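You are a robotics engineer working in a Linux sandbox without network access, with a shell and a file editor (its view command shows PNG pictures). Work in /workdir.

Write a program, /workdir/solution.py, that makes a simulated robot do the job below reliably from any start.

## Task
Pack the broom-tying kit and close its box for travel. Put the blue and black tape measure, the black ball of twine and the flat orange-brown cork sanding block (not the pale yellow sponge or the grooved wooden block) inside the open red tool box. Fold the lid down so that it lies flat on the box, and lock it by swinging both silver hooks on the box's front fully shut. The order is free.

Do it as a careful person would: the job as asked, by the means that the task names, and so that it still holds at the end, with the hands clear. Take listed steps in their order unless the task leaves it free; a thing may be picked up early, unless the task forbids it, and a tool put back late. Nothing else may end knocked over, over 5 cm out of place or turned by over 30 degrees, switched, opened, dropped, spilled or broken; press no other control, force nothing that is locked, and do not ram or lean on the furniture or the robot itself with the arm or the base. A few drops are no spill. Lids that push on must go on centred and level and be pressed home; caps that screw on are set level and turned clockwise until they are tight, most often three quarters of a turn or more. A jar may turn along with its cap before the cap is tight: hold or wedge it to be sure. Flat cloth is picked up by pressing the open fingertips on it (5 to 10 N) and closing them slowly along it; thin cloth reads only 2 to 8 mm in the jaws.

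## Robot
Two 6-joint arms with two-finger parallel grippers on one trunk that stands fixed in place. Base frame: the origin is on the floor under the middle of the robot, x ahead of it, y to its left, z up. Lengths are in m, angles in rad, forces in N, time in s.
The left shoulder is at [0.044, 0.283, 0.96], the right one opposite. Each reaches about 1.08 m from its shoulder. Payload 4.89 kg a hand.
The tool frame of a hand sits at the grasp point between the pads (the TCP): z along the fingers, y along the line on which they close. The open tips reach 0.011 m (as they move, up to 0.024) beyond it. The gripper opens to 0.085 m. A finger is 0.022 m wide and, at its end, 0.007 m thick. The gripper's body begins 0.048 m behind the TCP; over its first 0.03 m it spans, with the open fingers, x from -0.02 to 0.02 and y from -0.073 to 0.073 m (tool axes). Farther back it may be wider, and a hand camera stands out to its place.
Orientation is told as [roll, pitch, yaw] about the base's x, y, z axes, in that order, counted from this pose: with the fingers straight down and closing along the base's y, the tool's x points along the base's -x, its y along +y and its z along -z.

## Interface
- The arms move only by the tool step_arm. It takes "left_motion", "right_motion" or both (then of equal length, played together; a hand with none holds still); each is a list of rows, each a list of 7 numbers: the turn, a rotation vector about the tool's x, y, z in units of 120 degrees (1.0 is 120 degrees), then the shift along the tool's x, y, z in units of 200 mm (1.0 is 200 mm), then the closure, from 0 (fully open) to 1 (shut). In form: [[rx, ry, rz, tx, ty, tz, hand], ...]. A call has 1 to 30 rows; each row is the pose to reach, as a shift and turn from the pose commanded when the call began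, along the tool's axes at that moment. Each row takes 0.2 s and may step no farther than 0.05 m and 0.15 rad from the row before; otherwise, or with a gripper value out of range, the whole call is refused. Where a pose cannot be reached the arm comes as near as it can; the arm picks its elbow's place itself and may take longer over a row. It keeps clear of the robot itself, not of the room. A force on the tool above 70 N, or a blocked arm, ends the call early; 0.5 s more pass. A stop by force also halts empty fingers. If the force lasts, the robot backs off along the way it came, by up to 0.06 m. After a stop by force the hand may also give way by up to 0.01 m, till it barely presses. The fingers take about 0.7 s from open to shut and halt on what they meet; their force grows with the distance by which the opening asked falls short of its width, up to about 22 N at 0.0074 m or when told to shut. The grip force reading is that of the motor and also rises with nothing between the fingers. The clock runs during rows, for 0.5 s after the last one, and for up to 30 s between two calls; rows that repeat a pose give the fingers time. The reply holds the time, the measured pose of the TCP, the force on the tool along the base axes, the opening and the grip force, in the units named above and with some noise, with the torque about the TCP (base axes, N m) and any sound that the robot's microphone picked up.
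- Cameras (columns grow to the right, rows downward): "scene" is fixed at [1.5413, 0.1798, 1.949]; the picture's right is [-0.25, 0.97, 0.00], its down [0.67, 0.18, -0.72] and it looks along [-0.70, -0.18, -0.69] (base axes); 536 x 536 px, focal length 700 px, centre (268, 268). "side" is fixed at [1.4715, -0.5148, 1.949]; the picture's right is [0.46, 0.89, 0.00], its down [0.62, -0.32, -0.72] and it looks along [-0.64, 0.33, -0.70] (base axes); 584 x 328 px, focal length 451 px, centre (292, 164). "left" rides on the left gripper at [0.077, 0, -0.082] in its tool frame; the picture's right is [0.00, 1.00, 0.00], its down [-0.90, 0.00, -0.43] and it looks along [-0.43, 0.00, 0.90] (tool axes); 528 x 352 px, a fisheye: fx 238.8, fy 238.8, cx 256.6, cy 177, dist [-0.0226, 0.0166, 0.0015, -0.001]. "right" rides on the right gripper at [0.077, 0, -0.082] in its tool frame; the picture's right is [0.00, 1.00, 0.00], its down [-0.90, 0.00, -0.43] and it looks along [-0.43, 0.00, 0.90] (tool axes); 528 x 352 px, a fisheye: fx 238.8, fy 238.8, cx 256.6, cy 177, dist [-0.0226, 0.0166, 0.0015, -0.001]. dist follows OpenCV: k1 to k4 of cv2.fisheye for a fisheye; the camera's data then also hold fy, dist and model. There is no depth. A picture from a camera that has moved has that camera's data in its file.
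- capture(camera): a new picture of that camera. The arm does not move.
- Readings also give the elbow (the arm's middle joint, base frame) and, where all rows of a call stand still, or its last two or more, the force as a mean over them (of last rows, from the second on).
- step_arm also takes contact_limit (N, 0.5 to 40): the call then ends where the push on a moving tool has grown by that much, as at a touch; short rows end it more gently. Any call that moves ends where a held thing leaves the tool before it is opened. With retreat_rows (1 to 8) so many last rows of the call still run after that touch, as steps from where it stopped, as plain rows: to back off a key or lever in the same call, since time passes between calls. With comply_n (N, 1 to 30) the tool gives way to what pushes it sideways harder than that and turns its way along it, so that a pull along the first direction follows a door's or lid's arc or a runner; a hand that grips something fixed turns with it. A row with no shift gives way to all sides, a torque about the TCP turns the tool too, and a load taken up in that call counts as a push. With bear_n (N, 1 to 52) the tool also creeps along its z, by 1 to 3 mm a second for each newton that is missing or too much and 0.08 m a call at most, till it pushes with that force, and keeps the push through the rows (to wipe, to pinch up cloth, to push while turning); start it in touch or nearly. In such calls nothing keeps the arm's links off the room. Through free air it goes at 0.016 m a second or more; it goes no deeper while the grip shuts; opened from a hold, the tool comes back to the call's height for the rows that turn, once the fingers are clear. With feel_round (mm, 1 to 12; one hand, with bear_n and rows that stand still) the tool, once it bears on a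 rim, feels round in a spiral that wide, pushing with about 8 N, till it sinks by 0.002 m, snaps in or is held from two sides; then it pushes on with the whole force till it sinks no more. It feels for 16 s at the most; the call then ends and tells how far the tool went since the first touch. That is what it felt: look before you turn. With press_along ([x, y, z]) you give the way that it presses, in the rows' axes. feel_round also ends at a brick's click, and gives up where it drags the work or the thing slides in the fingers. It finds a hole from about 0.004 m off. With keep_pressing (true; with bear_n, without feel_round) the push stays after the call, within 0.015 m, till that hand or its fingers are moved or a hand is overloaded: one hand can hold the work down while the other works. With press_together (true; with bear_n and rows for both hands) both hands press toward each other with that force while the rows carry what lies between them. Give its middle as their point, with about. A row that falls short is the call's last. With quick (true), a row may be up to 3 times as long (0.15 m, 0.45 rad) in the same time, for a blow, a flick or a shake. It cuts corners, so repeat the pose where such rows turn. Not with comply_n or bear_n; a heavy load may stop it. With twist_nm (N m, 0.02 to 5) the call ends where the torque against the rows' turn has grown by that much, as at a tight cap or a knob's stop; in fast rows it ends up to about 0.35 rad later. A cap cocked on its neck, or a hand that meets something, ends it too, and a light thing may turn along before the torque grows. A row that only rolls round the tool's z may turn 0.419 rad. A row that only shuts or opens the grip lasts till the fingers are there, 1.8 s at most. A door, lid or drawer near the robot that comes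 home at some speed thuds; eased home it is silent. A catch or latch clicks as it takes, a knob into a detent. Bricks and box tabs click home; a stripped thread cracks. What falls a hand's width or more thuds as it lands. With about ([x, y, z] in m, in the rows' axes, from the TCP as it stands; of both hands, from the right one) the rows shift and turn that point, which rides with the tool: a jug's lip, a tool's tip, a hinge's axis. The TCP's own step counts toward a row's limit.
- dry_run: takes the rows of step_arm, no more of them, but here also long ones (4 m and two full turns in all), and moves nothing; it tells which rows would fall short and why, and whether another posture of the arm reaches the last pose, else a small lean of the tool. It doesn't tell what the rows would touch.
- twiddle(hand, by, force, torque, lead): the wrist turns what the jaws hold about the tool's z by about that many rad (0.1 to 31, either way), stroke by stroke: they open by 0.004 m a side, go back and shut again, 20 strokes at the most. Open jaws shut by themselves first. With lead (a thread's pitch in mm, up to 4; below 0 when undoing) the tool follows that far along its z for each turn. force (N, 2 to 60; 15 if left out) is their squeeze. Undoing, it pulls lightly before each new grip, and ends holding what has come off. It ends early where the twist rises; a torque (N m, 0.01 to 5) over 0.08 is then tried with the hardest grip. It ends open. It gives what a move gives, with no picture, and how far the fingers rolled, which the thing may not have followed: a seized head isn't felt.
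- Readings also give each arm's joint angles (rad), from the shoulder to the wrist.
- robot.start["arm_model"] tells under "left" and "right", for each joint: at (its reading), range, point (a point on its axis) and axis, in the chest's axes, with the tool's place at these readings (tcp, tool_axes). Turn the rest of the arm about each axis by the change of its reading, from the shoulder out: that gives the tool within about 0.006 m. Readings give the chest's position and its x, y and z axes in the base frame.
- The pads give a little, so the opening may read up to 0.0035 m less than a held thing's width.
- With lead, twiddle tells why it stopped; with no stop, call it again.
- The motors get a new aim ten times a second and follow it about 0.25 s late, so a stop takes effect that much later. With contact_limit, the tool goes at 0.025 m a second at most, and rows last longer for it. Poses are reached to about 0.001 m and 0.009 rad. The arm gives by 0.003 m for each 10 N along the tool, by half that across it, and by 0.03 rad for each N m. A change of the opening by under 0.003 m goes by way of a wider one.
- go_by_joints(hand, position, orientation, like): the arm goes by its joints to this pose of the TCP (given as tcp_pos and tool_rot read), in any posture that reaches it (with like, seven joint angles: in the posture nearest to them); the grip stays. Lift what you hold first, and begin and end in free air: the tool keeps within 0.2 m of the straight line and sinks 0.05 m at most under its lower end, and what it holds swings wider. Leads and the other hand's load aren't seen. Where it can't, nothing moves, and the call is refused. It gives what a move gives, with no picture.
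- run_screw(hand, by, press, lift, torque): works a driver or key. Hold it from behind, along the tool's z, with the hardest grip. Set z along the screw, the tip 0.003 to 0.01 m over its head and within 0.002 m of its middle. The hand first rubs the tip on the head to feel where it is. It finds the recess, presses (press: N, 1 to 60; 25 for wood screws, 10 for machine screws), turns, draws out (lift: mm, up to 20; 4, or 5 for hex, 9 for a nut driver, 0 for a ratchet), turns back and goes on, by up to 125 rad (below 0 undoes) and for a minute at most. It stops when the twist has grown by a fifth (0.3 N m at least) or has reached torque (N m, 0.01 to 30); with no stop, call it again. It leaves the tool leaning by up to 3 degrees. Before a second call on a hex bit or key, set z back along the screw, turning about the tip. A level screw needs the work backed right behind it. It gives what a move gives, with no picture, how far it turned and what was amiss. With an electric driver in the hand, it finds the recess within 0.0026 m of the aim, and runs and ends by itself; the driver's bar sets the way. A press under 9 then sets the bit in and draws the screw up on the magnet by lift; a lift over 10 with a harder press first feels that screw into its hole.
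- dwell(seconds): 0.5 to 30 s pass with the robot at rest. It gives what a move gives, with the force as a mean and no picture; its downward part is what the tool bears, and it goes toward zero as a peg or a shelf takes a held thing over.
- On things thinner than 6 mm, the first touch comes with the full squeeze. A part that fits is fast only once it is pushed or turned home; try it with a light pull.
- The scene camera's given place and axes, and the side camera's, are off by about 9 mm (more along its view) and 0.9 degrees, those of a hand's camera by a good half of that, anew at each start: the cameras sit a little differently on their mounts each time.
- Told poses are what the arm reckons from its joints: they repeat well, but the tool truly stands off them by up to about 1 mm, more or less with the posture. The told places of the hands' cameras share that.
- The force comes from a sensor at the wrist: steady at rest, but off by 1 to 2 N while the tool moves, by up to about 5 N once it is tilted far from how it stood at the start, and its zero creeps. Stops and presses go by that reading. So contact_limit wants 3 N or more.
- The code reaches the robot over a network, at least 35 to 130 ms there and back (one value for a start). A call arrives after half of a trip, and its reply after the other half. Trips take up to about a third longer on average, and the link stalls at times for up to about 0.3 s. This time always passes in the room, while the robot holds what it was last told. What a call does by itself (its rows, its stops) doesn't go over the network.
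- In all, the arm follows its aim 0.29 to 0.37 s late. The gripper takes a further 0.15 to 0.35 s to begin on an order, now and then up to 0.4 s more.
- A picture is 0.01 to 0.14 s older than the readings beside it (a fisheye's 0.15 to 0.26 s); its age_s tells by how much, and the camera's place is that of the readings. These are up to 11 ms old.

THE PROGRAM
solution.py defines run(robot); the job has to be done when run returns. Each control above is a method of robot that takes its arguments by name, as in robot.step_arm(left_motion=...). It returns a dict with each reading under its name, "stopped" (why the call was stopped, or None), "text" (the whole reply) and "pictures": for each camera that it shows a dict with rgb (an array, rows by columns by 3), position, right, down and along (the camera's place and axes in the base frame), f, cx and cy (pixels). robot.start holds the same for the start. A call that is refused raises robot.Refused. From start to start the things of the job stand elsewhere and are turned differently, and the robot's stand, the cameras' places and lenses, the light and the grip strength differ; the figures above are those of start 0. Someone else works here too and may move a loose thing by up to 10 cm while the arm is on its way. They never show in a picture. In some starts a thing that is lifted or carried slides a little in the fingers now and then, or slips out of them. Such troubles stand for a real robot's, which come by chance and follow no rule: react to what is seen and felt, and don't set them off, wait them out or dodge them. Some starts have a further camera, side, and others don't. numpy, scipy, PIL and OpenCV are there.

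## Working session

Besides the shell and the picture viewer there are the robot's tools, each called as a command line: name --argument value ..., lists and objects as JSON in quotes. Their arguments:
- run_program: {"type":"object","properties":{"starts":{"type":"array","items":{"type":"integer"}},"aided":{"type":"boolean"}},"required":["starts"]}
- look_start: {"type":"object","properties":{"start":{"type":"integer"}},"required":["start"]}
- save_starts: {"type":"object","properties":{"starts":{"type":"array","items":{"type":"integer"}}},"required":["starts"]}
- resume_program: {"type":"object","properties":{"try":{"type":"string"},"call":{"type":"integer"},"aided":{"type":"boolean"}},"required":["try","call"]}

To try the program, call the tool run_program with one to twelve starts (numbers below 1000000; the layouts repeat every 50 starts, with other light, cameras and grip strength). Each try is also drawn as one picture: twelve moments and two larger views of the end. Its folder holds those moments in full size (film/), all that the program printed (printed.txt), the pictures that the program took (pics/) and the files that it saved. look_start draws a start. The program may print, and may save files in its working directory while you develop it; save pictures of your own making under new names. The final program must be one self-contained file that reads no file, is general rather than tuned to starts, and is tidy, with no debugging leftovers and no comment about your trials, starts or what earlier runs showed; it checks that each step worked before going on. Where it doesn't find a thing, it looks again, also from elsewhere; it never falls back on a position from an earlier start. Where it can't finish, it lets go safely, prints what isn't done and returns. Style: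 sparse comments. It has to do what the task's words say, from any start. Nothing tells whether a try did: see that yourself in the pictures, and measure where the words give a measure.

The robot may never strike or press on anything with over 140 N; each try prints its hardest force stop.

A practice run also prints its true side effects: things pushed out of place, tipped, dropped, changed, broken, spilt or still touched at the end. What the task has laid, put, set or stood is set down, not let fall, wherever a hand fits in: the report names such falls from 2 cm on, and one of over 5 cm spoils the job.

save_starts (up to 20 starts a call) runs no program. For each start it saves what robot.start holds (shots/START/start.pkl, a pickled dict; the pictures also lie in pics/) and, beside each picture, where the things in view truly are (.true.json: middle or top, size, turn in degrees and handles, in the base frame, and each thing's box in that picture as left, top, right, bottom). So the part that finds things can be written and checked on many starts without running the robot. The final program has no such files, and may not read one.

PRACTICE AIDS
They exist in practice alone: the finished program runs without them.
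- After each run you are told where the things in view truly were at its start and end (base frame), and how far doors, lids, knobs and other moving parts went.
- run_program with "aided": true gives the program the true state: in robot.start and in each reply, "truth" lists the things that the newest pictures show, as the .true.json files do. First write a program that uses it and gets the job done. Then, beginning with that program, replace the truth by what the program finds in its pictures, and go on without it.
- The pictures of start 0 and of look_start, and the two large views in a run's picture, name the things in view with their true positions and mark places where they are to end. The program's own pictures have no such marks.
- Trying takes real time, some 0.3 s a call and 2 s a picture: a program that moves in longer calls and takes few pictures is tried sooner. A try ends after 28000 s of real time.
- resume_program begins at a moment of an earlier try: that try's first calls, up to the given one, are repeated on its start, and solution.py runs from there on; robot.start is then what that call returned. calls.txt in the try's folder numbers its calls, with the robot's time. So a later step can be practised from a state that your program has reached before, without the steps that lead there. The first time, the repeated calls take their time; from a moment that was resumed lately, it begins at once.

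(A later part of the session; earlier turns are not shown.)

```bash
cd /workdir; ls; wc -l src/*; cat src/00_head.py src/10_geometry.py src/20_camera.py src/25_calib.py src/30_things.py
```

```text
dev
pics
runs
shots
solution.py
src
start0
view
   36 src/00_head.py
   60 src/10_geometry.py
  109 src/20_camera.py
   82 src/25_calib.py
  130 src/30_things.py
  226 src/40_finding.py
  129 src/50_arm.py
  250 src/60_planning.py
  452 src/70_job.py
 1474 total
import copy
import functools
import heapq
import itertools

import cv2
import numpy as np
from scipy.optimize import least_squares, minimize
from scipy.spatial import ConvexHull
from scipy.spatial.transform import Rotation

MAX_OPENING = 0.085
WRIST_BEHIND = 0.242
CAMERA_PLACE = np.array([0.077, 0.0, -0.082])
CAMERA_AXES = np.array([[0, 1, 0], [-0.903, 0, -0.43], [-0.43, 0, 0.903]]).T
FISHEYE_FIELD = 1.04
WORK_AREA = ((0.35, -0.8), (0.98, 0.8))
DBG=[]
ROUTE=[]
LOG=open('trace.txt','w') if __name__!='lib' else None
def FMT(a):
    if isinstance(a,Thing): return f'{a.name[:4]}/f{FORMS[a.name].index(a.form)} {FMT(a.spot)} s={a.score:.2f}'
    if isinstance(a,Spot): return f'({a.place[0]:.4f},{a.place[1]:.4f},{np.degrees(a.yaw):.1f})'
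    if isinstance(a,np.ndarray): return str(a.round(4).tolist())
    if isinstance(a,(float,np.floating)): return f'{a:.4g}'
    return str(a)
def NOTE(*a):
    if LOG: LOG.write('# '+' '.join(map(FMT,a))+'\n'); LOG.flush()
def TRACE(hand, options):
    r = hand.reply
    extra = [l for l in r['text'].split('\n') if not l.startswith(('left_', 'right_', 'chest', 'clock')) and 'joints allow' not in l]
    print('   ', r['clock'], hand.name[0], r[hand.name + '_tcp_pos'], r[hand.name + '_tool_rot'], 'F', r[hand.name + '_ft_force'], 'w', r[hand.name + '_grip_width'], r[hand.name + '_grasp_force'], options or '', r['stopped'] or '', ' | '.join(extra), file=LOG, flush=True)
LOOKS=[]
def SAVE(hand):
    import pickle
    LOOKS.append((hand.name,hand.opening,hand.load,hand.camera.mount,hand.camera.neutral)); pickle.dump(LOOKS,open('looks.pkl','wb')); NOTE('look',len(LOOKS)-1,hand.name)
# ---------------------------------------------------------------- geometry

TOOL_DOWN = np.diag([-1.0, 1.0, -1.0])
X, Y, Z = np.eye(3)


def vec(*values):
    return np.array(values, float)


def unit(v):
    return v / np.sqrt(v @ v)


def cross(a, b):
    return vec(a[1] * b[2] - a[2] * b[1], a[2] * b[0] - a[0] * b[2], a[0] * b[1] - a[1] * b[0])


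def spin(axis, angle):
    x, y, z = axis
    k = np.array([[0, -z, y], [z, 0, -x], [-y, x, 0]])
    return np.eye(3) + np.sin(angle) * k + (1 - np.cos(angle)) * k @ k


def tool_axes(roll=0.0, pitch=0.0, yaw=0.0):
    return spin(Z, yaw) @ spin(Y, pitch) @ spin(X, roll) @ TOOL_DOWN


def turn_between(a, b):
    return Rotation.from_matrix(a.T @ b).as_rotvec()


def wrap(angle, period=2 * np.pi):
    return (angle + period / 2) % period - period / 2


def corners(low, high):
    return np.array(list(itertools.product(*zip(low, high))), float)


def finger_shift(opening):
    """How far the pads stand forward of where they stand when fully open."""
    side = 0.037 - (MAX_OPENING - opening) / 2
    return np.sqrt(0.0575 ** 2 - side ** 2) - 0.044


def gripper_parts(opening):
    """Convex pieces of the gripper, as corner points in the tool frame."""
    h, s = opening / 2, finger_shift(opening)
    parts = [corners((-0.022, -0.04, -0.09), (0.022, 0.04, -0.048))]
    for side in (1, -1):
        pad = corners((-0.011, h, s - 0.027), (0.011, h + 0.008, s + 0.011))
        back = corners((-0.0075, h + 0.007, s - 0.027), (0.0075, h + 0.014, s + 0.001))
        knuckle = corners((-0.0135, h + 0.003, s - 0.046), (0.0135, h + 0.031, s - 0.028))
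        inner = np.vstack([corners((-0.0195, h + 0.002, s - 0.039), (0.0195, h + 0.013, s - 0.028)),
                           corners((-0.0195, 0.007, -0.082), (0.0195, 0.019, -0.071))])
        outer = np.vstack([corners((-0.0135, h + 0.02, s - 0.046), (0.0135, h + 0.031, s - 0.035)),
                           corners((-0.0135, 0.05, -0.093), (0.0135, 0.061 + 0.19 * h, -0.075))])
        parts += [p * (1, side, 1) for p in (pad, back, knuckle, inner, outer)]
    return parts
# ---------------------------------------------------------------- cameras

class Camera:
    """What is learnt about a hand camera: how it sits on its mount (shift, turn), and the bench's tone in it."""

    def __init__(self):
        self.mount = np.zeros(6)
        self.neutral = np.zeros(3, np.float32)


class View:
    """One picture of a hand camera. `in_front` lists the bodies that ride with the tool and hide a part of it."""

    def __init__(self, picture, camera, in_front):
        self.camera = camera
        self.rgb = np.asarray(picture['rgb']).astype(np.float32)
        self.told_place = np.array(picture['position'], float)
        axes = np.array([picture[k] for k in ('right', 'down', 'along')], float).T
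        self.told_axes = Rotation.from_matrix(axes).as_matrix()
        self.focal = vec(picture['f'], picture.get('fy', picture['f']))
        self.centre = vec(picture['cx'], picture['cy']) - 0.5
        self.dist = np.array(picture['dist'], float)
        self.free = self._unobstructed(in_front)
        self.update()

    def update(self):
        self.place, self.axes = self.frame(self.camera.mount)
        r, g, b = np.log(blur(self.rgb, 0.8) + 6).transpose(2, 0, 1)
        # Brightness, red over green and green over blue, all counted from the bench's.
        self.tone = np.dstack([(r + g + b) / 3, r - g, g - b]) - self.camera.neutral

    def frame(self, mount):
        return (self.told_place + self.told_axes @ mount[:3],
                self.told_axes @ Rotation.from_rotvec(mount[3:]).as_matrix())

    def _bend(self, angle):
        a2, k = angle * angle, self.dist
        return 1 + a2 * (k[0] + a2 * (k[1] + a2 * (k[2] + a2 * k[3])))

    def _pixels(self, local):
        r = np.maximum(np.hypot(local[..., 0], local[..., 1]), 1e-9)
        angle = np.minimum(np.arctan2(r, local[..., 2]), 1.6)
        return local[..., :2] * (angle * self._bend(angle) / r)[..., None] * self.focal + self.centre

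    def _unobstructed(self, bodies):
        rows, cols = np.indices(self.rgb.shape[:2])
        free = np.hypot(cols - self.centre[0], rows - self.centre[1]) < self.focal[0] * FISHEYE_FIELD
        hand = np.zeros(free.shape, np.uint8)
        for body in bodies:
            pixels = self._pixels((body - CAMERA_PLACE) @ CAMERA_AXES)
            cv2.fillConvexPoly(hand, cv2.convexHull(np.round(pixels).astype(np.int32)), 1)
        return (free & (grow(hand, 12) == 0)).astype(np.uint8)

    def project(self, points):
        return self._pixels((points - self.place) @ self.axes)

    def rays(self, points):
        """Directions to the points in the camera's own axes."""
        return (points - self.place) @ self.axes

    def read(self, image, pixels):
        """Values of an image at the pixels (rows by columns by 2), and which of them are in sight."""
        pixels = pixels.astype(np.float32)
        return (cv2.remap(image, pixels, None, cv2.INTER_LINEAR),
                cv2.remap(self.free, pixels, None, cv2.INTER_NEAREST) > 0)

    def sample(self, image, points):
        return self.read(image, self.project(points))

    def past(self, obstacles, centre):
        """This picture, less the parts round the centre where an obstacle stands nearer."""
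        distance, ahead = np.linalg.norm(centre - self.place), unit(centre - self.place)
        across = unit(cross(ahead, self.axes[:, 1]))
        steps = np.array(list(itertools.product(np.arange(-0.078, 0.08, 0.006), repeat=2)))
        points = centre - 0.02 * ahead + steps @ np.array([across, cross(ahead, across)])
        view = copy.copy(self)
        view.free = self.free.copy()
        for x, y in self.project(points[obstacles.hide(self.place, points)]):
            cv2.circle(view.free, (round(x), round(y)), round(1 + 0.005 * self.focal[0] / distance), 0, -1)
        return view

    def outline(self, points, count):
        """Pixels evenly round the outline of a convex body, and the outward direction at each."""
        local = self.rays(points)
        ahead = unit(local.sum(0))
        across = unit(vec(ahead[2], 0, -ahead[0]))
        plane = np.array([across, cross(ahead, across)])
        flat = local @ plane.T / np.maximum(local @ ahead, 0.01)[:, None]
        hull = cv2.convexHull(flat.astype(np.float32))[:, 0]
        hull = np.vstack([hull, hull[:1]])
        run = np.r_[0, np.hypot(*np.diff(hull, axis=0).T).cumsum()]
        at = (np.arange(count) + vec(0.45, 0.55)[:, None]) * run[-1] / count
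        a, b = self._pixels(np.dstack([np.interp(at, run, c) for c in hull.T]) @ plane + ahead)
        normals = (b - a)[:, ::-1] * (1, -1)
        return (a + b) / 2, normals / (np.hypot(*normals.T)[:, None] + 1e-9)


def grow(mask, radius):
    disc = cv2.getStructuringElement(cv2.MORPH_ELLIPSE, (2 * radius + 1,) * 2)
    return cv2.dilate(mask.astype(np.uint8), disc)


def blur(image, sigma):
    return cv2.GaussianBlur(image.astype(np.float32), (0, 0), sigma)


def plane_grid(low, high, height, step):
    xs, ys = np.meshgrid(np.arange(low[0], high[0], step), np.arange(low[1], high[1], step), indexing='ij')
    return np.dstack([xs, ys, np.full_like(xs, height)])
# ---------------------------------------------------------------- calibration on the bench's texture

def bench_texture(view, grid):
    """The picture's fine grain as seen from above, and where it shows a dull surface from near enough."""
    rgb = blur(view.rgb, 0.6) + 4
    dull = (rgb.max(2) / rgb.min(2) < 1.7) & (rgb.mean(2) > 30)
    both, seen = view.sample(np.dstack([np.log(rgb.mean(2)), dull]).astype(np.float32), grid)
    offset = view.place - grid
    seen &= (both[..., 1] > 0.5) & (np.hypot(offset[..., 0], offset[..., 1]) < 1.3 * offset[..., 2])
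    grain = blur(both[..., 0], 0.8) - blur(both[..., 0], 4)
    return np.clip(grain, -0.06, 0.06) * seen, seen


def bench_height(views):
    """The height at which the pictures agree best."""
    def agreement(height):
        grid = plane_grid(*WORK_AREA, height, 0.005)
        maps = [bench_texture(view, grid) for view in views]
        return sum((a * b).sum() / (np.sqrt((a[in_b] ** 2).sum() * (b[in_a] ** 2).sum()) + 0.5)
                   for (a, in_a), (b, in_b) in itertools.combinations(maps, 2))
    return max(np.arange(0.7, 1.0, 0.005), key=agreement)


def peak_offset(three):
    return 0.5 * (three[0] - three[2]) / min(three[0] - 2 * three[1] + three[2], -1e-9)


def bench_matches(views, height, reach):
    """For each pair of pictures, the rays that meet the same patches of the bench."""
    step, half = 0.002, 12
    grid = plane_grid(*WORK_AREA, height, step)
    maps = [bench_texture(view, grid) for view in views]
    clear = [cv2.blur(seen.astype(np.float32), (2 * half + 1,) * 2) > 0.97 for _, seen in maps]
    edge, found = half + reach, []
    for a, b in itertools.combinations(range(len(views)), 2):
        points, shifts = [], []
        for i, j in edge + 16 * np.argwhere((clear[a] & clear[b])[edge:-edge:16, edge:-edge:16]):
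            score = cv2.matchTemplate(maps[b][0][i - edge:i + edge + 1, j - edge:j + edge + 1],
                                      maps[a][0][i - half:i + half + 1, j - half:j + half + 1],
                                      cv2.TM_CCOEFF_NORMED)
            r, c = np.unravel_index(score.argmax(), score.shape)
            if score[r, c] > 0.5 and min(r, c) > 0 and max(r, c) < 2 * reach:
                points.append(grid[i, j])
                shifts.append(step * vec(r - reach + peak_offset(score[r - 1:r + 2, c]),
                                         c - reach + peak_offset(score[r, c - 1:c + 2]), 0))
        if len(points) >= 4:
            found.append((a, views[a].rays(np.array(points)), b, views[b].rays(np.add(points, shifts))))
    return found


def calibrate(views, cameras):
    """Learns the cameras' mounts and tones. Returns the bench's height and how many patches of it agree."""
    def gaps(x, matches):
        frames = [view.frame(x[:-1].reshape(-1, 6)[cameras.index(view.camera)]) for view in views]

        def landing(k, rays):
            place, rays = frames[k][0], rays @ frames[k][1].T
            return place[:2] + rays[:, :2] * (x[-1] - place[2]) / rays[:, 2:]
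        return np.concatenate([landing(a, rays_a) - landing(b, rays_b) for a, rays_a, b, rays_b in matches])

    prior = np.tile([0.005] * 3 + [0.01] * 3, len(cameras))
    x = np.r_[np.concatenate([camera.mount for camera in cameras]), bench_height(views[::2])]
    for reach, scale in ((12, 0.002), (4, 0.0006)):
        matches = bench_matches(views, x[-1], reach)
        if not matches:
            return x[-1], 0
        x = least_squares(lambda x: np.r_[gaps(x, matches).ravel() / scale, x[:-1] / prior],
                          x, loss='cauchy', x_scale=0.005).x
        for camera, mount in zip(cameras, x[:-1].reshape(-1, 6)):
            camera.mount = mount
        for view in views:
            view.update()

    grid = plane_grid(*WORK_AREA, x[-1], 0.005)
    for camera in cameras:
        tones = np.vstack([view.sample(view.tone, grid)[0][bench_texture(view, grid)[1]]
                           for view in views if view.camera is camera])
        # Glare only ever turns the bench bluer.
        camera.neutral = camera.neutral + np.float32([np.median(tones[:, 0]), *np.percentile(tones[:, 1:], 70, axis=0)])
    for view in views:
        view.update()
    return x[-1], int((np.linalg.norm(gaps(x, matches), axis=1) < 0.0012).sum())
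# ---------------------------------------------------------------- the things' shapes

def rod(start, end, radius):
    """Corner points of a round rod along x."""
    angles = np.arange(12) * np.pi / 6
    return np.array([(x, radius * np.cos(a), radius * np.sin(a)) for x in (start, end) for a in angles])


def tray(depth, rounding):
    """Corner points of the box's body or lid: a rim at z = 0, and rounded edges at the given depth."""
    radius, angles = 0.01, np.linspace(0, np.pi / 2, 4)
    rings = [(radius, 0)] + [(radius - rounding * (1 - np.cos(a)), depth - np.sign(depth) * rounding * (1 - np.sin(a)))
                             for a in angles]
    return np.array([(*((BOX_HALF - radius + r * vec(np.cos(a), np.sin(a))) * sides), z)
                     for r, z in rings for a in angles for sides in itertools.product((-1, 1), repeat=2)])


class Form:
    """One way in which a thing can rest. `grips` lists (direction of closing, height of the grasp point)."""

    def __init__(self, points, grips, tipped=None, round_=False):
        points = points if tipped is None else points @ spin(tipped, np.pi / 2).T
        low, high = points.min(0), points.max(0)
        self.points = points - vec((low[0] + high[0]) / 2, (low[1] + high[1]) / 2, low[2])
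        self.size, self.grips, self.round, self.tipped = high - low, grips, round_, tipped is not None


BLOCK = corners((-0.055, -0.031, 0), (0.055, 0.031, 0.03))
TAPE = np.array([(x, y, z) for y in (-0.016, 0.016) for x, z in
                 [(-0.035, 0), (0.035, 0)] + [(0.036 * np.cos(a), 0.031 + 0.036 * np.sin(a))
                                              for a in np.linspace(0, np.pi, 11)]])
BALL = np.array([(r * np.cos(a), r * np.sin(a), 0.035 + side * z) for a in np.arange(20) * np.pi / 10
                 for r, z in ((0.0378, 0.008), (0.0365, 0.022), (0.033, 0.031), (0.028, 0.035)) for side in (1, -1)])
LENGTHWISE, CROSSWISE = 0.0, np.pi / 2

FORMS = {
    'sanding block': [Form(BLOCK, [(CROSSWISE, 0.022)]),
                      Form(BLOCK, [(CROSSWISE, 0.04)], tipped=X),
                      Form(BLOCK, [(LENGTHWISE, 0.085)], tipped=Y)],
    'tape measure': [Form(TAPE, [(CROSSWISE, 0.038), (CROSSWISE, 0.054), (LENGTHWISE, 0.027)]),
                     Form(TAPE, [(LENGTHWISE, 0.022), (CROSSWISE, 0.022)], tipped=X)],
    'ball of twine': [Form(BALL, [(a, 0.034) for a in np.arange(12) * np.pi / 12], round_=True),
                      Form(BALL, [(LENGTHWISE, 0.036), (CROSSWISE, 0.036)], tipped=X)],
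}

# The box's frame: under the middle of its bottom, x toward the hinge.
BOX_HALF = vec(0.1, 0.2)
BOX_HEIGHT, BOX_WALL, BOX_FLOOR = 0.12, 0.004, 0.004
BOX_BODY = tray(-BOX_HEIGHT, 0.009) + BOX_HEIGHT * Z
HINGE, LID_LENGTH, LID_DEPTH, LID_OPEN = vec(0.102, 0, 0.12), 0.202, 0.045, np.radians(105)
LID = tray(LID_DEPTH, 0.005) - HINGE[0] * X
LID_HANDLE = corners((-0.108, -0.06, LID_DEPTH), (-0.096, 0.06, 0.085))
HOOK_PIVOTS, HOOK_OPEN = (vec(-0.106, -0.12, 0.085), vec(-0.106, 0.12, 0.085)), np.radians(60)
HOOK = (corners((-0.006, -0.0125, -0.011), (0.006, 0.011, 0.066)), corners((-0.022, -0.0125, 0.044), (0, -0.008, 0.062)))

# The cordless drill that stands among the things; its frame is on the bench, x along the bit.
DRILL_AXIS = vec(0, 0, 0.198)
DRILL_HOUSING = rod(-0.0755, 0.055, 0.029) + DRILL_AXIS
DRILL_CHUCK = np.vstack([rod(0.055, 0.077, 0.025), rod(0.077, 0.125, 0.021)]) + DRILL_AXIS
DRILL_BIT = rod(0.125, 0.2, 0.004) + DRILL_AXIS
DRILL_GRIP = corners((-0.035, -0.017, 0.068), (0.035, 0.017, 0.175))
DRILL_BATTERY = np.vstack([corners((-0.048, -0.038, 0), (0.06, 0.038, 0.048)),
                           corners((-0.045, -0.034, 0.048), (0.052, 0.034, 0.068))])


class Spot:
    """Where a thing stands: a place and a turn about the vertical."""

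    def __init__(self, x, y, yaw, z):
        self.place, self.yaw, self.axes = vec(x, y, z), yaw, spin(Z, yaw)

    def out(self, points):
        return points @ self.axes.T + self.place

    def into(self, points):
        return (points - self.place) @ self.axes


def inside(box, points, margin=0.0):
    return bool((np.abs(box.into(points)[..., :2]) < BOX_HALF - margin).all())


def swung_lid(points, angle):
    return HINGE + points @ spin(Y, angle).T


class Solid:
    """A convex body, kept as the planes that touch it from 26 sides."""
    SIDES = np.array([unit(vec(*side)) for side in itertools.product((-1, 0, 1), repeat=3) if any(side)])

    def __init__(self, points, axes=np.eye(3), radius=0.0):
        self.normals = self.SIDES @ axes.T
        self.offsets = (points @ self.normals.T).max(0) + radius


class Obstacles:
    def __init__(self, solids):
        self.planes = np.float32([np.c_[solid.normals, -solid.offsets] for solid in solids]).reshape(-1, 4)

    def distances(self, points):
        """From each point to the nearest solid; negative inside one."""
        flat = np.ones((4, points.size // 3), np.float32)
        flat[:3] = points.reshape(-1, 3).T
        return (self.planes @ flat).reshape(-1, len(Solid.SIDES), flat.shape[1]).max(1).min(0).reshape(points.shape[:-1])

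    def hide(self, eye, points):
        """Which of the points can't be seen from the eye."""
        start = (self.planes @ np.r_[eye, 1]).reshape(-1, len(Solid.SIDES), 1)
        rate = (self.planes[:, :3] @ (points - eye).T).reshape(-1, len(Solid.SIDES), len(points)) + 1e-9
        enter = np.where(rate < 0, -start / rate, 0).max(1)
        return (enter < np.where(rate > 0, -start / rate, 1).min(1).clip(0, 1)).any(0)

    def clearance(self, spheres, pose):
        return (self.distances(spheres[:, :3] @ pose[1].T + pose[0]) - spheres[:, 3]).min()


def box_solids(box, lid_angle):
    (x, y), w = BOX_HALF, BOX_WALL
    walls = [corners((x - w, -y, 0), (x, y, BOX_HEIGHT)), corners((-x, y - w, 0), (x, y, BOX_HEIGHT))]
    parts = walls + [wall * (-1, -1, 1) for wall in walls]
    swings = [spin(X, angle) for angle in ((HOOK_OPEN,) if lid_angle else (HOOK_OPEN, 0))]
    hooks = [Solid(box.out(pivot + part @ swing.T), box.axes @ swing)
             for pivot in HOOK_PIVOTS for part in HOOK for swing in swings]
    lid = [Solid(box.out(swung_lid(part, lid_angle)), box.axes @ spin(Y, lid_angle)) for part in (LID, LID_HANDLE)]
    return [Solid(box.out(part), box.axes) for part in parts] + hooks + lid


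def drill_solids(drill):
    parts = (DRILL_HOUSING, DRILL_CHUCK, DRILL_BIT, DRILL_GRIP, DRILL_BATTERY)
    return [Solid(drill.out(part), drill.axes, 0.003) for part in parts] if drill else []
```

```bash
cd /workdir; cat src/40_finding.py src/50_arm.py
```

```text
# ---------------------------------------------------------------- finding things in the pictures

def ramp(values, low, high):
    return np.clip((values - low) / (high - low), 0, 1)


def redness(tone):
    return ramp(tone[..., 1], 0.2, 0.5) * ramp(tone[..., 2] - 0.5 * tone[..., 1], 0.1, -0.05)


def purpleness(tone):
    return ramp(tone[..., 1] - tone[..., 2], 0.1, 0.2) * ramp(tone[..., 2], -0.05, -0.12) * ramp(tone[..., 1], 0.35, 0.25)


def corkness(tone):
    return ramp(tone[..., 1] + tone[..., 2], 0.15, 0.4) * ramp(tone[..., 2], 0.05, 0.2) * ramp(tone[..., 0], -0.5, -0.1)


def blueness(tone):
    return ramp(-tone[..., 1] - tone[..., 2], 0.25, 0.55) * ramp(-tone[..., 2], 0.12, 0.3)


def darkness(tone):
    return ramp(-tone[..., 0], 0.15, 0.9) * ramp(tone[..., 1], 0.3, 0.15)


def drop_in(measure):
    return lambda inside, outside: measure(inside) - measure(outside)


def soften(step, scale):
    return step / (np.abs(step) + scale)


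def dark_edge(inside, outside):
    step = outside - inside
    colour = np.abs(step[..., 1]) * redness(outside) + np.maximum(step[..., 1] + step[..., 2] - 0.1, 0) * 0.5
    return soften(step[..., 0] * (1 - redness(outside)) + colour, 0.15) * ramp(inside[..., 1], 0.6, 0.3)


def red_edge(inside, outside):
    return soften(inside[..., 1] - outside[..., 1], 0.6) * redness(inside)


def cork_edge(inside, outside):
    step = inside - outside
    return soften(step[..., 2] + step[..., 1] * (1 - 2 * redness(outside)) + 0.2 * np.abs(step[..., 0]), 0.15)


def edge_score(views, bodies, width, count=48):
    """How well the outlines of the bodies, each (points, edge measure), lie on edges in the pictures."""
    total, seen = 0.0, 0.0
    for points, measure in bodies:
        tones, in_sight = [], []
        middle = points.mean(0)
        for view in views:
            pixels, normals = view.outline(points, count)
            normals *= width * max(1, 0.33 / np.linalg.norm(middle - view.place))
            tone, free = view.read(view.tone, np.array([pixels - normals, pixels + normals]))
            tones.append(tone)
            in_sight.append(free.all(0))
        in_sight = np.concatenate(in_sight)
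        total += measure(*np.concatenate(tones, 1))[in_sight].sum()
        seen += in_sight.sum()
    return total / (seen + 0.15 * count * len(bodies))


def placed(spot, bodies):
    return [(spot.out(points), measure) for points, measure in bodies]


def fit(views, bodies, start, stages, turns=True, pull=0.0):
    """Moves a spot till the bodies' outlines lie on edges. `stages` lists (edge width in pixels, step in m);
    `pull` holds it near the start where the pictures leave it free."""
    span = max(np.abs(points[:, :2]).max() for points, _ in bodies)
    x, z, n = vec(*start.place[:2], start.yaw * span), start.place[2], 3 if turns else 2

    def spot(part):
        return Spot(*part[:2], part[2] / span if turns else 0.0, z)

    def misfit(part, width):
        return pull * ((part[:2] - start.place[:2]) ** 2).sum() - edge_score(views, placed(spot(part), bodies), width)

    for width, step in stages:
        best = minimize(misfit, x[:n], (width,), 'Nelder-Mead', options=dict(
            initial_simplex=x[:n] + step * np.vstack([np.zeros(n), np.eye(n)]), xatol=step / 10, fatol=1, maxfev=80))
        x[:n] = best.x
    return spot(x), -best.fun


def consensus(views, measure, grid):
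    """At each point of the grid, how strongly the pictures that show it agree on the measure."""
    total, count = 0.0, 0.0
    for view in views:
        tone, seen = view.sample(view.tone, grid)
        total, count = total + measure(tone) * seen, count + seen
    return total / np.maximum(count, min(2, len(views)))


def peaks(score, grid, radius, floor, most):
    top = (score >= cv2.dilate(score, np.ones((2 * radius + 1,) * 2))) & (score > floor)
    return grid[top][np.argsort(-score[top])][:most]


def box_bodies(lid_angle):
    parts = [BOX_BODY, swung_lid(LID, lid_angle)]
    return [(part, red_edge) for part in (parts if lid_angle else [np.vstack(parts)])]


def find_box(views, bench, lid_angle):
    grid = plane_grid(*WORK_AREA, bench + BOX_HEIGHT / 2, 0.005)
    count, labels, stats, _ = cv2.connectedComponentsWithStats((consensus(views, redness, grid) > 0.75).astype(np.uint8))
    if count < 2:
        return None, 0.0
    points = grid[labels == 1 + stats[1:, cv2.CC_STAT_AREA].argmax()]
    x, y = np.percentile(points[:, 0], 3) + BOX_HALF[0], np.median(points[:, 1])
    return max((fit(views, box_bodies(lid_angle), Spot(x, y, yaw, bench), ((12, 0.02), (4, 0.005), (1.5, 0.002)))
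                for yaw in (-0.25, 0, 0.25)), key=lambda found: found[1])


def hook_angle(view, box, pivot):
    """The angle at which the edges of a hook's arm show best on the red wall, or None."""
    edges = [(-0.0125, z, -1) for z in np.linspace(0, 0.042, 22)] + [(-0.0045, z, 1) for z in np.linspace(0.014, 0.042, 14)]
    angles, shifts = np.radians(np.arange(-15, 76)), np.arange(-0.005, 0.0051, 0.0005)
    red = []
    for offset in (0.0012, -0.0012):
        points = np.array([[(0, y + outward * offset + shift, z) for y, z, outward in edges] for shift in shifts])
        swung = np.vstack([points @ spin(X, angle).T for angle in angles])
        tone, seen = view.sample(view.tone, box.out(pivot + swung))
        red.append(np.where(seen, ramp(tone[..., 1], 0.1, 1.0), 0))
    contrast = (red[0] - red[1]).mean(1).reshape(len(angles), -1).max(1)
    DBG[:] = [contrast.max()]
    return angles[contrast.argmax()] if contrast.max() > 0.1 else None


def find_drill(views, bench):
    grid = plane_grid(*WORK_AREA, bench + DRILL_AXIS[2], 0.005)
    bodies = [(DRILL_HOUSING, drop_in(purpleness)), (DRILL_CHUCK, dark_edge), (DRILL_BATTERY, dark_edge)]
    spots = [Spot(x + dx, y + dy, yaw, bench)
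             for x, y, _ in peaks(blur(consensus(views, purpleness, grid), 5), grid, 15, 0.15, 1)
             for dx, dy in itertools.product(np.linspace(-0.04, 0.04, 5), repeat=2) for yaw in np.arange(16) * np.pi / 8]
    spots.sort(key=lambda spot: -edge_score(views, placed(spot, bodies), 7, 24))
    drill, score = max((fit(views, bodies, spot, ((6, 0.012), (3, 0.005))) for spot in spots[:8]),
                       key=lambda found: found[1], default=(None, 0.0))
    DBG[:] = [score]
    return drill if score > 0.25 else None


class Thing:
    def __init__(self, name, form, spot, score=0.0):
        self.name, self.form, self.spot, self.score = name, form, spot, score
        self.points = spot.out(form.points)
        self.centre = spot.place + form.size[2] / 2 * Z
        self.solid = Solid(self.points, spot.axes)


def apart(a, b):
    """How far any corner of a thing differs between two findings."""
    return np.linalg.norm(a.centre - b.centre if a.form.round else a.points - b.points, axis=-1).max()


def clear_views(views, obstacles, place):
    """The nearest pictures in which a thing standing at the place would be well in sight."""
    clear = []
    for view in sorted(views, key=lambda view: np.linalg.norm(view.place - place)):
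        if len(clear) < 5 and np.linalg.norm(view.place - place) < 0.65:
            view = view.past(obstacles, place + 0.03 * Z)
            if view.read(view.tone, view.outline(place + 0.8 * BALL, 24)[0][None])[1].mean() > 0.55:
                clear.append(view)
    return clear


def colour_match(name, views, points):
    """From 0 to 1: how well what lies within the outline is coloured like the named thing."""
    tones = [np.zeros((1, 3))]
    for view in views:
        pixels, _ = view.outline(points, 48)
        tone, seen = view.read(view.tone, np.linspace(pixels.mean(0), pixels, 14)[2:-1])
        tones.append(tone[seen])
    cork, blue, dark, red = (f(np.concatenate(tones)).mean() for f in (corkness, blueness, darkness, redness))
    DBG[:] = [round(float(x), 2) for x in (cork, blue, dark, red)]
    if name == 'sanding block':
        return ramp(cork, 0.35, 0.8)
    plain = ramp(cork + red, 0.4, 0.15) * ramp(dark, 0.03, 0.15)
    return plain * (ramp(blue, 0.0, 0.04) if name == 'tape measure' else ramp(blue, 0.1, 0.03))


def edge_of(name):
    return cork_edge if name == 'sanding block' else dark_edge


def fit_thing(name, form, views, start):
    return Thing(name, form, *fit(views, [(form.points, edge_of(name))], start, ((4, 0.008), (2, 0.003)), not form.round))


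def search_at(name, form, views, place):
    spots = [Spot(place[0] + dx, place[1] + dy, yaw, place[2])
             for dx, dy in itertools.product((-0.012, 0, 0.012), repeat=2)
             for yaw in np.arange(1 if form.round else 8) * np.pi / 8]
    spots.sort(key=lambda spot: -edge_score(views, [(spot.out(form.points), edge_of(name))], 5, 32))
    found = [fit_thing(name, form, views, spot) for spot in spots[:3]]
    for thing in found:
        thing.score *= colour_match(name, views, thing.points) * (1 if len(views) > 1 else 0.6)
    return max(found, key=lambda thing: thing.score)


def likely_places(name, views, bench, obstacles):
    grid = plane_grid(*WORK_AREA, bench + 0.025, 0.005)
    if name == 'sanding block':
        score = blur(consensus(views, corkness, grid), 4)
    elif name == 'tape measure':
        score = 5 * blur(consensus(views, blueness, grid), 4)
    else:
        dark = consensus(views, darkness, grid)
        score = blur(dark, 3) - blur(dark, 12)
    return peaks(score * (obstacles.distances(grid) > 0.008), grid, 7, 0.04, 6)


def sightings(name, views, box, obstacles):
    """Possible places of the named thing, on the bench or in the box."""
    found = []
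    for place in likely_places(name, views, box.place[2], obstacles):
        place[2] = box.place[2] + BOX_FLOOR * inside(box, place)
        clear = clear_views(views, obstacles, place)
        found += [search_at(name, form, clear, place) for form in FORMS[name] if clear]
    return [thing for thing in found if obstacles.distances(thing.centre) > 0.005]
# ---------------------------------------------------------------- arms

class Chain:
    """Kinematics of one arm, from the robot's own arm model."""
    JOINTS = [0, 1, 3, 4, 5, 6]
    RAISED = vec(0, -0.1, 1.35, 1.45, np.pi / 2, 0)

    def __init__(self, model, chest):
        self.at, limits, self.points, self.axes = (
            np.array(model[key], float)[self.JOINTS] for key in ('at', 'range', 'point', 'axis'))
        self.low = np.maximum(limits[:, 0] + 0.1, (-9, -9, 0.3, -9, 0.3, -9))
        self.high = np.minimum(limits[:, 1] - 0.1, (9, 9, 9, 9, np.pi - 0.3, 9))
        self.points += chest
        self.axes /= np.linalg.norm(self.axes, axis=1, keepdims=True)
        self.tcp = np.array(model['tcp']) + chest
        self.tool = Rotation.from_matrix(np.array(model['tool_axes']).T).as_matrix()

    def forward(self, q):
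        """The tool's pose, and a point on each joint's axis with that axis."""
        turn, shift, points, axes = np.eye(3), np.zeros(3), [], []
        for point, axis, angle in zip(self.points, self.axes, q - self.at):
            points.append(turn @ point + shift)
            axes.append(turn @ axis)
            turn = turn @ spin(axis, angle)
            shift = points[-1] - turn @ point
        return (turn @ self.tcp + shift, turn @ self.tool), np.array(points), np.array(axes)

    def within_reach(self, pose):
        return np.linalg.norm(pose[0] - WRIST_BEHIND * pose[1][:, 2] - self.points[0]) < 0.915

    def inverse(self, pose, q=None):
        """Joint angles that reach the pose with some play at every joint, or None."""
        if not self.within_reach(pose):
            return None
        q = vec(0, 0.3, 1.5, 1.3, np.pi / 2, 0) if q is None else q
        for _ in range(20):
            (place, tool), points, axes = self.forward(q)
            error = np.r_[pose[0] - place, 0.3 * tool @ turn_between(tool, pose[1])]
            if np.abs(error).max() < 3e-4:
                return q if self.low[5] < q[5] < self.high[5] else None
            jacobian = np.vstack([np.cross(axes, place - points).T, 0.3 * axes.T])
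            change = jacobian.T @ np.linalg.solve(jacobian @ jacobian.T + 1e-4 * np.eye(6), error)
            q = q + change / max(1, np.abs(change[:5]).max() / 0.5)
            q = np.r_[np.clip(q, self.low, self.high)[:5], wrap(q[5])]
        return None

    def follow(self, way):
        """Joint angles for each of the poses, if the arm can go through them without a flip."""
        joints = []
        for pose in way:
            q = self.inverse(pose, joints[-1] if joints else None)
            if q is None or joints and np.abs(q - joints[-1]).max() > 1.5:
                return None
            joints.append(q)
        return joints

    def raised(self, q, share):
        """The posture q, drawn up and in by that share."""
        return q + share * (self.RAISED - q) * (0, 1, 1, 1, 1, 0)

    def links(self, q):
        """The tool's pose, and the arm's bends from the elbow to the wrist."""
        pose, points, _ = self.forward(q)
        return pose, np.array([*points[2:5], pose[0] - WRIST_BEHIND * pose[1][:, 2]])


def interpolate(start, way, step, turn):
    poses = []
    for (p0, r0), (p1, r1) in zip([start] + way, way):
        swing = turn_between(r0, r1)
        n = max(1, int(np.ceil(max(np.linalg.norm(p1 - p0) / step, np.linalg.norm(swing) / turn))))
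        poses += [(p0 + (p1 - p0) * k / n, r0 @ Rotation.from_rotvec(swing * k / n).as_matrix())
                  for k in range(1, n + 1)]
    return poses


class Hand:
    def __init__(self, robot, name):
        self.robot, self.name, self.reply = robot, name, robot.start
        self.chain = Chain(robot.start['arm_model'][name], np.array(robot.start['chest position']))
        self.camera = Camera()
        self.closure = float(np.clip(1 - self.opening / MAX_OPENING, 0, 1))
        self.load = None

    def reading(self, key):
        return np.array(self.reply[f'{self.name}_{key}'], float)

    @property
    def pose(self):
        return self.reading('tcp_pos'), tool_axes(*self.reading('tool_rot'))

    @property
    def joints(self):
        return self.reading('joint angles')[Chain.JOINTS]

    @property
    def opening(self):
        return float(self.reading('grip_width'))

    def play(self, poses, **options):
        """Runs through the poses, one a row. False if the arm was stopped or fell short."""
        place, axes = self.pose
        for i in range(0, len(poses), 24):
            part = poses[i:i + 24]
            rows = [np.r_[turn_between(axes, r) / np.radians(120), (p - place) @ axes / 0.2, self.closure].tolist()
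                    for p, r in part]
            self.reply = self.robot.step_arm(**{self.name + '_motion': rows}, **options)
            TRACE(self, options)
            if self.reply['stopped'] or 'out of reach' in self.reply['text']:
                return False
            place, axes = part[-1]
        return True

    def move(self, way, step=0.035, turn=0.12, **options):
        poses = interpolate(self.pose, list(way), step, turn)
        return self.play(poses + poses[-1:], **options)

    def back_off(self, distance):
        place, axes = self.pose
        self.move([(place - distance * axes[:, 2], axes)], step=0.015)

    def set_opening(self, width):
        self.closure = float(np.clip(1 - width / MAX_OPENING, 0, 1))
        self.play([self.pose] * 4)

    def look(self):
        picture = self.robot.capture(camera=self.name)['pictures'][self.name]
        SAVE(self)
        return View(picture, self.camera, gripper_parts(self.opening) + ([] if self.load is None else [self.load]))
```

```bash
cd /workdir; cat src/60_planning.py
```

```text
# ---------------------------------------------------------------- planning

OVER_RIM = (BOX_HEIGHT + 0.03) * Z
CARRY_HEIGHT, SQUEEZE, RELEASE = 0.035, 0.013, 0.014
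TILTS = np.radians([0, 7, -7, 14, -14, 21, -21, 30, -30, 42, -42])


def spheres_of(points):
    """Spheres (x, y, z, radius) of no size all over the surface that the points span."""
    ends = points[ConvexHull(points).simplices]
    every = np.vstack([points, np.linspace(ends, np.roll(ends, 1, axis=1), 9).reshape(-1, 3)])
    first = np.unique(np.round(every / 0.014), axis=0, return_index=True)[1]
    kept = every[np.union1d(first, np.arange(len(points)))]
    return np.c_[kept, np.zeros(len(kept))]


@functools.lru_cache(None)
def hand_spheres(millimetres):
    """The hand at that opening, in the tool frame."""
    camera = corners((0.064, -0.016, -0.114), (0.097, 0.016, -0.078))
    bracket = corners((0.03, -0.016, -0.122), (0.085, 0.016, -0.103))
    socket = corners((-0.052, -0.016, -0.118), (-0.03, 0.016, -0.08))
    base = rod(0.082, 0.11, 0.041) @ spin(Y, np.pi / 2).T
    wrist = [(0, 0, -z, 0.042) for z in np.arange(0.12, WRIST_BEHIND, 0.02)]
    parts = gripper_parts(millimetres / 1000) + [camera, bracket, socket, base]
    return np.vstack([spheres_of(part) for part in parts] + [wrist])


def body_of(opening, load=None):
    spheres = hand_spheres(round(opening * 1000))
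    return spheres if load is None else np.vstack([spheres, spheres_of(load)])


def lowest(body, pose):
    return pose[0][2] + (body[:, :3] @ pose[1][2] - body[:, 3]).min()


def shifted(pose, shift):
    return pose[0] + shift, pose[1]


def arm_clearance(obstacles, hand, q):
    bends = hand.chain.links(q)[1]
    housings = np.linspace(1.2 * bends[1:3] - 0.2 * bends[2:], 1.2 * bends[2:] - 0.2 * bends[1:3], 9)
    return obstacles.distances(np.vstack([*housings, np.linspace(bends[0], bends[1], 14)])).min() - 0.048


def arm_solids(hand):
    (place, axes), bends = hand.chain.links(hand.joints)
    return [Solid(bends[i:i + 2], radius=0.09) for i in range(3)] + [Solid(np.array([bends[3], place]), axes, 0.1)]


def joint_steps(stops):
    steps = []
    for a, b in zip(stops, stops[1:]):
        count = np.ceil((np.abs(b - a) / (0.04, 0.04, 0.04, 0.06, 0.06, 0.11)).max())
        steps += list(np.linspace(a, b, int(count) + 1)[1:])
    return steps


def find_route(hand, goal, body, obstacles, floor):
    """Poses that take the hand to the joint angles `goal`. It rises on the way no more than it must,
    and tries detours at random where that isn't enough."""
    def room(q):
        pose = hand.chain.forward(q)[0]
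        return min(obstacles.clearance(body, pose), lowest(body, pose) - floor, arm_clearance(obstacles, hand, q))

    def free(steps, margin):
        first, last = (min(end, margin) - 0.004 for end in ends)
        return all(room(steps[i]) > min(margin, first + 0.002 * i, last + 0.002 * (len(steps) - 1 - i))
                   for i in sorted(range(len(steps)), key=lambda i: min(i, len(steps) - 1 - i)))

    start, chance = hand.joints, np.random.default_rng(0)
    ends = room(start), room(goal)
    for margin, scatter, rounds in ((0.035, 0, 1), (0.02, 0, 1), (0.02, 0.12, 8), (0.012, 0, 1), (0.012, 0.2, 8)):
        for shares in rounds * sorted(itertools.product((0, 0.15, 0.35, 0.6, 1), repeat=2), key=sum):
            vias = [np.clip(hand.chain.raised(q, share) + chance.normal(0, scatter, 6), hand.chain.low, hand.chain.high)
                    for q, share in zip((start, goal), shares)]
            steps = joint_steps([start, *vias, goal])
            if free(steps, margin):
                ROUTE[:] = [margin, scatter, shares]
                return [hand.chain.forward(q)[0] for q in steps]
    return None


def tightness(room):
    return 0.02 / (np.clip(room, -0.002, 0.025) + 0.004) - 0.02 / 0.029


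class Grasp:
    """A way to grip a thing. The jaws turn the thing by `skew` as they shut."""

    def __init__(self, thing, direction, height, side, tilt, slide, skew, spare):
        form, yaw = thing.form, thing.spot.yaw + direction + skew + side * np.pi / 2
        self.thing, self.tilt, self.turn = thing, tilt, -direction - side * np.pi / 2
        self.width = np.ptp(form.points @ spin(Z, direction)[:, 0])
        self.opening = min(self.width / np.cos(skew) + 0.035 * abs(np.tan(skew)) + spare, MAX_OPENING)
        place = thing.spot.place + spin(Z, yaw - skew) @ vec(slide, 0, height)
        pose = place, tool_axes(0, tilt, yaw)
        self.pose = shifted(pose, Z * max(0, thing.spot.place[2] + 0.005 - lowest(body_of(self.width), pose)))
        self.load = (thing.points - self.pose[0]) @ spin(Z, skew).T @ self.pose[1]
        self.way_out, self.room = None, 0.0

    def find_way_out(self, obstacles):
        """Poses that lead from here out into free air, for the open hand as for the lifted thing."""
        body, cargo, itself = body_of(self.opening), spheres_of(self.load), Obstacles([self.thing.solid])
        beside = min(itself.clearance(body, self.pose), 0.008) - 0.001
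        around = min(obstacles.clearance(cargo, self.pose), 0.01) - 0.002
        above = self.thing.spot.place[2] + max(self.thing.form.size[2] + 0.025, 0.09)
        way, heading, closing = [self.pose], -self.pose[1][:, 2], self.pose[1][:, 1]
        directions = np.array([heading, Z] + [spin(Z, a) @ spin(closing, lean) @ Z
                                              for lean in (0.5, 1.1) for a in np.arange(8) * np.pi / 4])
        while len(way) < 20:
            options = []
            for direction in directions[np.argsort(-directions @ (heading + Z))]:
                ahead = shifted(way[-1], 0.015 * direction)
                if itself.clearance(body, ahead) > beside:
                    room, load_room = obstacles.clearance(body, ahead), obstacles.clearance(cargo, ahead)
                    if room > 0 and load_room > around:
                        worth = min(room, 0.025) + 0.3 * min(load_room, 0.025) + 0.005 * direction @ (heading + Z)
                        options.append((worth, room, load_room, ahead, direction))
                        if min(room, load_room) > 0.022:
                            break
            if not options:
                return
            _, room, load_room, ahead, heading = max(options, key=lambda option: option[0])
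            way.append(ahead)
            self.room = min(self.room, room)
            if min(room, load_room) > 0.022 and lowest(body, ahead) > above:
                self.way_out = way
                return


def grasp_choices(thing):
    """Yields (awkwardness, arguments of Grasp)."""
    form = thing.form
    for rank, (direction, height) in enumerate(form.grips):
        reach = 0 if form.round else 0.3 * (np.ptp(form.points @ spin(Z, direction)[:, 1]) - 0.03)
        width = np.ptp(form.points @ spin(Z, direction)[:, 0])
        skews = [0] + [a for a in (0.22, -0.22, 0.45, -0.45) if width < 0.075 - 0.05 * abs(a) and not form.round]
        spares = [0.024] + [0.012] * int(width < 0.068)
        for side, tilt, slide, skew, spare in itertools.product((-1, 1), TILTS, {0, reach, -reach}, skews, spares):
            cost = 1.5 * tilt ** 2 + 20 * abs(slide) + 3 * abs(skew) + 0.5 * (spare < 0.02)
            yield cost + 0.3 * rank * (not form.round), (thing, direction, height, side, tilt, slide, skew, spare)


def plan_place(hand, grasp, box, obstacles, keep_free, shunned):
    """The cost and the pose of the best place in the box for the gripped thing, standing as it stood.
    A stretch `keep_free` long is left at the box's right end, which both arms reach, for what is still to come."""
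    fingers, cargo = body_of(min(grasp.width + RELEASE, MAX_OPENING)), spheres_of(grasp.load)
    options = []
    for yaw in box.yaw + np.arange(16) * np.pi / 8:
        axes = tool_axes(0, grasp.tilt, yaw)
        points = grasp.load @ axes.T
        foot = vec(*(points.min(0) + points.max(0))[:2] / 2, points[:, 2].min())
        for x, y in itertools.product(np.arange(-0.045, 0.05, 0.015), np.arange(-0.14, 0.15, 0.02)):
            pose = box.out(vec(x, y, BOX_FLOOR)) - foot, axes
            if hand.chain.within_reach(shifted(pose, OVER_RIM)):
                free = box.into(points + pose[0])[:, 1].min() + BOX_HALF[1]
                crowding = 25 * max(keep_free - free, 0) + 2 * max(keep_free + 0.05 - free, 0) if keep_free else 0
                failures = sum(np.linalg.norm(place - pose[0]) < 0.06 for place, _ in shunned)
                options.append((crowding + 2 * failures + 0.3 * abs(y) + abs(x), pose))
    best = np.inf, None
    for cost, pose in sorted(options, key=lambda option: option[0]):
        if cost > best[0]:
            break
        room = obstacles.clearance(cargo, pose) - 0.004
        if room > 0.002 and cost + tightness(room) < best[0]:
            room = min(room, obstacles.clearance(fingers, pose))
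            if room > 0.002 and cost + tightness(room) < best[0]:
                joints = hand.chain.follow([shifted(pose, OVER_RIM), pose])
                if joints and min(arm_clearance(obstacles, hand, q) for q in joints) > 0.015:
                    best = cost + tightness(room), pose
    return best


def plan_carry(hand, grasp, goal, box, obstacles):
    """Poses that take the gripped thing to the goal low over the bench and away from its near edge, or None."""
    body, floor = body_of(grasp.width, grasp.load), box.place[2] + CARRY_HEIGHT
    count = next((i for i, pose in enumerate(grasp.way_out)
                  if lowest(body, pose) > floor - 0.01 and obstacles.clearance(body, pose) > 0.02), len(grasp.way_out) - 1)
    start = grasp.way_out[count]
    first, last = hand.chain.inverse(start, hand.joints), hand.chain.inverse(goal)
    if first is None or last is None:
        return None
    run, options = (goal[0] - start[0]) * (1, 1, 0), []
    ends = [min(obstacles.clearance(body, pose), 0.03) - 0.002 for pose in (start, goal)]
    for bow in (0, 0.04, -0.04, 0.08, -0.08, 0.13, -0.13):
        steps = np.arange(int(max((np.linalg.norm(run) + abs(bow)) / 0.018, abs(last - first)[5] / 0.09)) + 2)
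        way = []
        for step in steps[1:-1]:
            share = step / steps[-1]
            pose = (start[0] + share * run + bow * np.sin(np.pi * share) * unit(cross(Z, run)),
                    hand.chain.forward(first + min(1, 1.2 * share) * (last - first))[0][1])
            pose = shifted(pose, (floor - lowest(body, pose)) * Z)
            need = min(0.03, ends[0] + 0.001 * step, ends[1] + 0.001 * (steps[-1] - step))
            while (lack := need - obstacles.clearance(body, pose)) > 0:
                pose = shifted(pose, max(lack, 0.006) * Z)
            way.append(pose)
        way = [start, *way, goal]
        places = np.array([place for place, _ in way])
        places[:, 2] = (places[:, 2] - 0.028 * np.abs(steps - steps[:, None])).max(1)
        risk = (places[:, 2] - box.place[2]) ** 2 * (1 + 5 * np.maximum(box.place[0] - places[:, 0], 0))
        options.append((risk[1:] @ np.linalg.norm(np.diff(places, axis=0), axis=1),
                        [(place, axes) for place, (_, axes) in zip(places, way)][1:] + [goal]))
    for _, way in sorted(options, key=lambda option: option[0]):
        joints = hand.chain.follow([start] + way)
        if (joints and min(arm_clearance(obstacles, hand, q) for q in joints) > 0.015
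                and all(obstacles.clearance(body, pose) > min(*ends, 0.02) - 0.003
                        for pose in interpolate(start, way, 0.012, 0.1))):
            return grasp.way_out[1:count + 1] + way
    return None


def plan_pick(hands, thing, obstacles, place_cost):
    """The cost, the hand and the grasp that suit best. Each choice is looked into only while it may yet win."""
    def closer_looks(cost, choice, hand):
        grasp = grasps[choice] = grasps.get(choice) or Grasp(*choice)
        body = body_of(grasp.opening)
        if not hand.chain.within_reach(grasp.pose) or itself.clearance(body, grasp.pose) < 0.001:
            return
        if not grasp.way_out:
            grasp.room = obstacles.clearance(body, grasp.pose)
        if grasp.room < 0:
            return
        yield cost + tightness(grasp.room), None
        q = hand.chain.inverse(grasp.pose)
        if q is None or arm_clearance(obstacles, hand, q) < 0:
            return
        cost += 0.06 * abs(q[5] - hand.joints[5]) + 0.4 * (hand is not hands[0])
        yield cost + tightness(min(grasp.room, arm_clearance(obstacles, hand, q))), None
        if not grasp.way_out:
            grasp.find_way_out(obstacles)
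        joints = grasp.way_out and hand.chain.follow(grasp.way_out[::-2])
        room = min(grasp.room, *(arm_clearance(obstacles, hand, q) for q in [q] + joints)) if joints else -1
        if room > 0:
            cost += tightness(room)
            yield cost, None
            yield cost + place_cost(hand, grasp), (hand, grasp)

    itself, grasps, order = Obstacles([thing.solid]), {}, itertools.count()
    queue = sorted((cost, next(order), None, closer_looks(cost, choice, hand))
                   for cost, choice in grasp_choices(thing) for hand in hands)
    while queue and queue[0][0] < np.inf:
        cost, _, result, looks = heapq.heappop(queue)
        if result:
            return (cost, *result)
        for cost, result in itertools.islice(looks, 1):
            heapq.heappush(queue, (cost, next(order), result, looks))
    return np.inf, None, None
```

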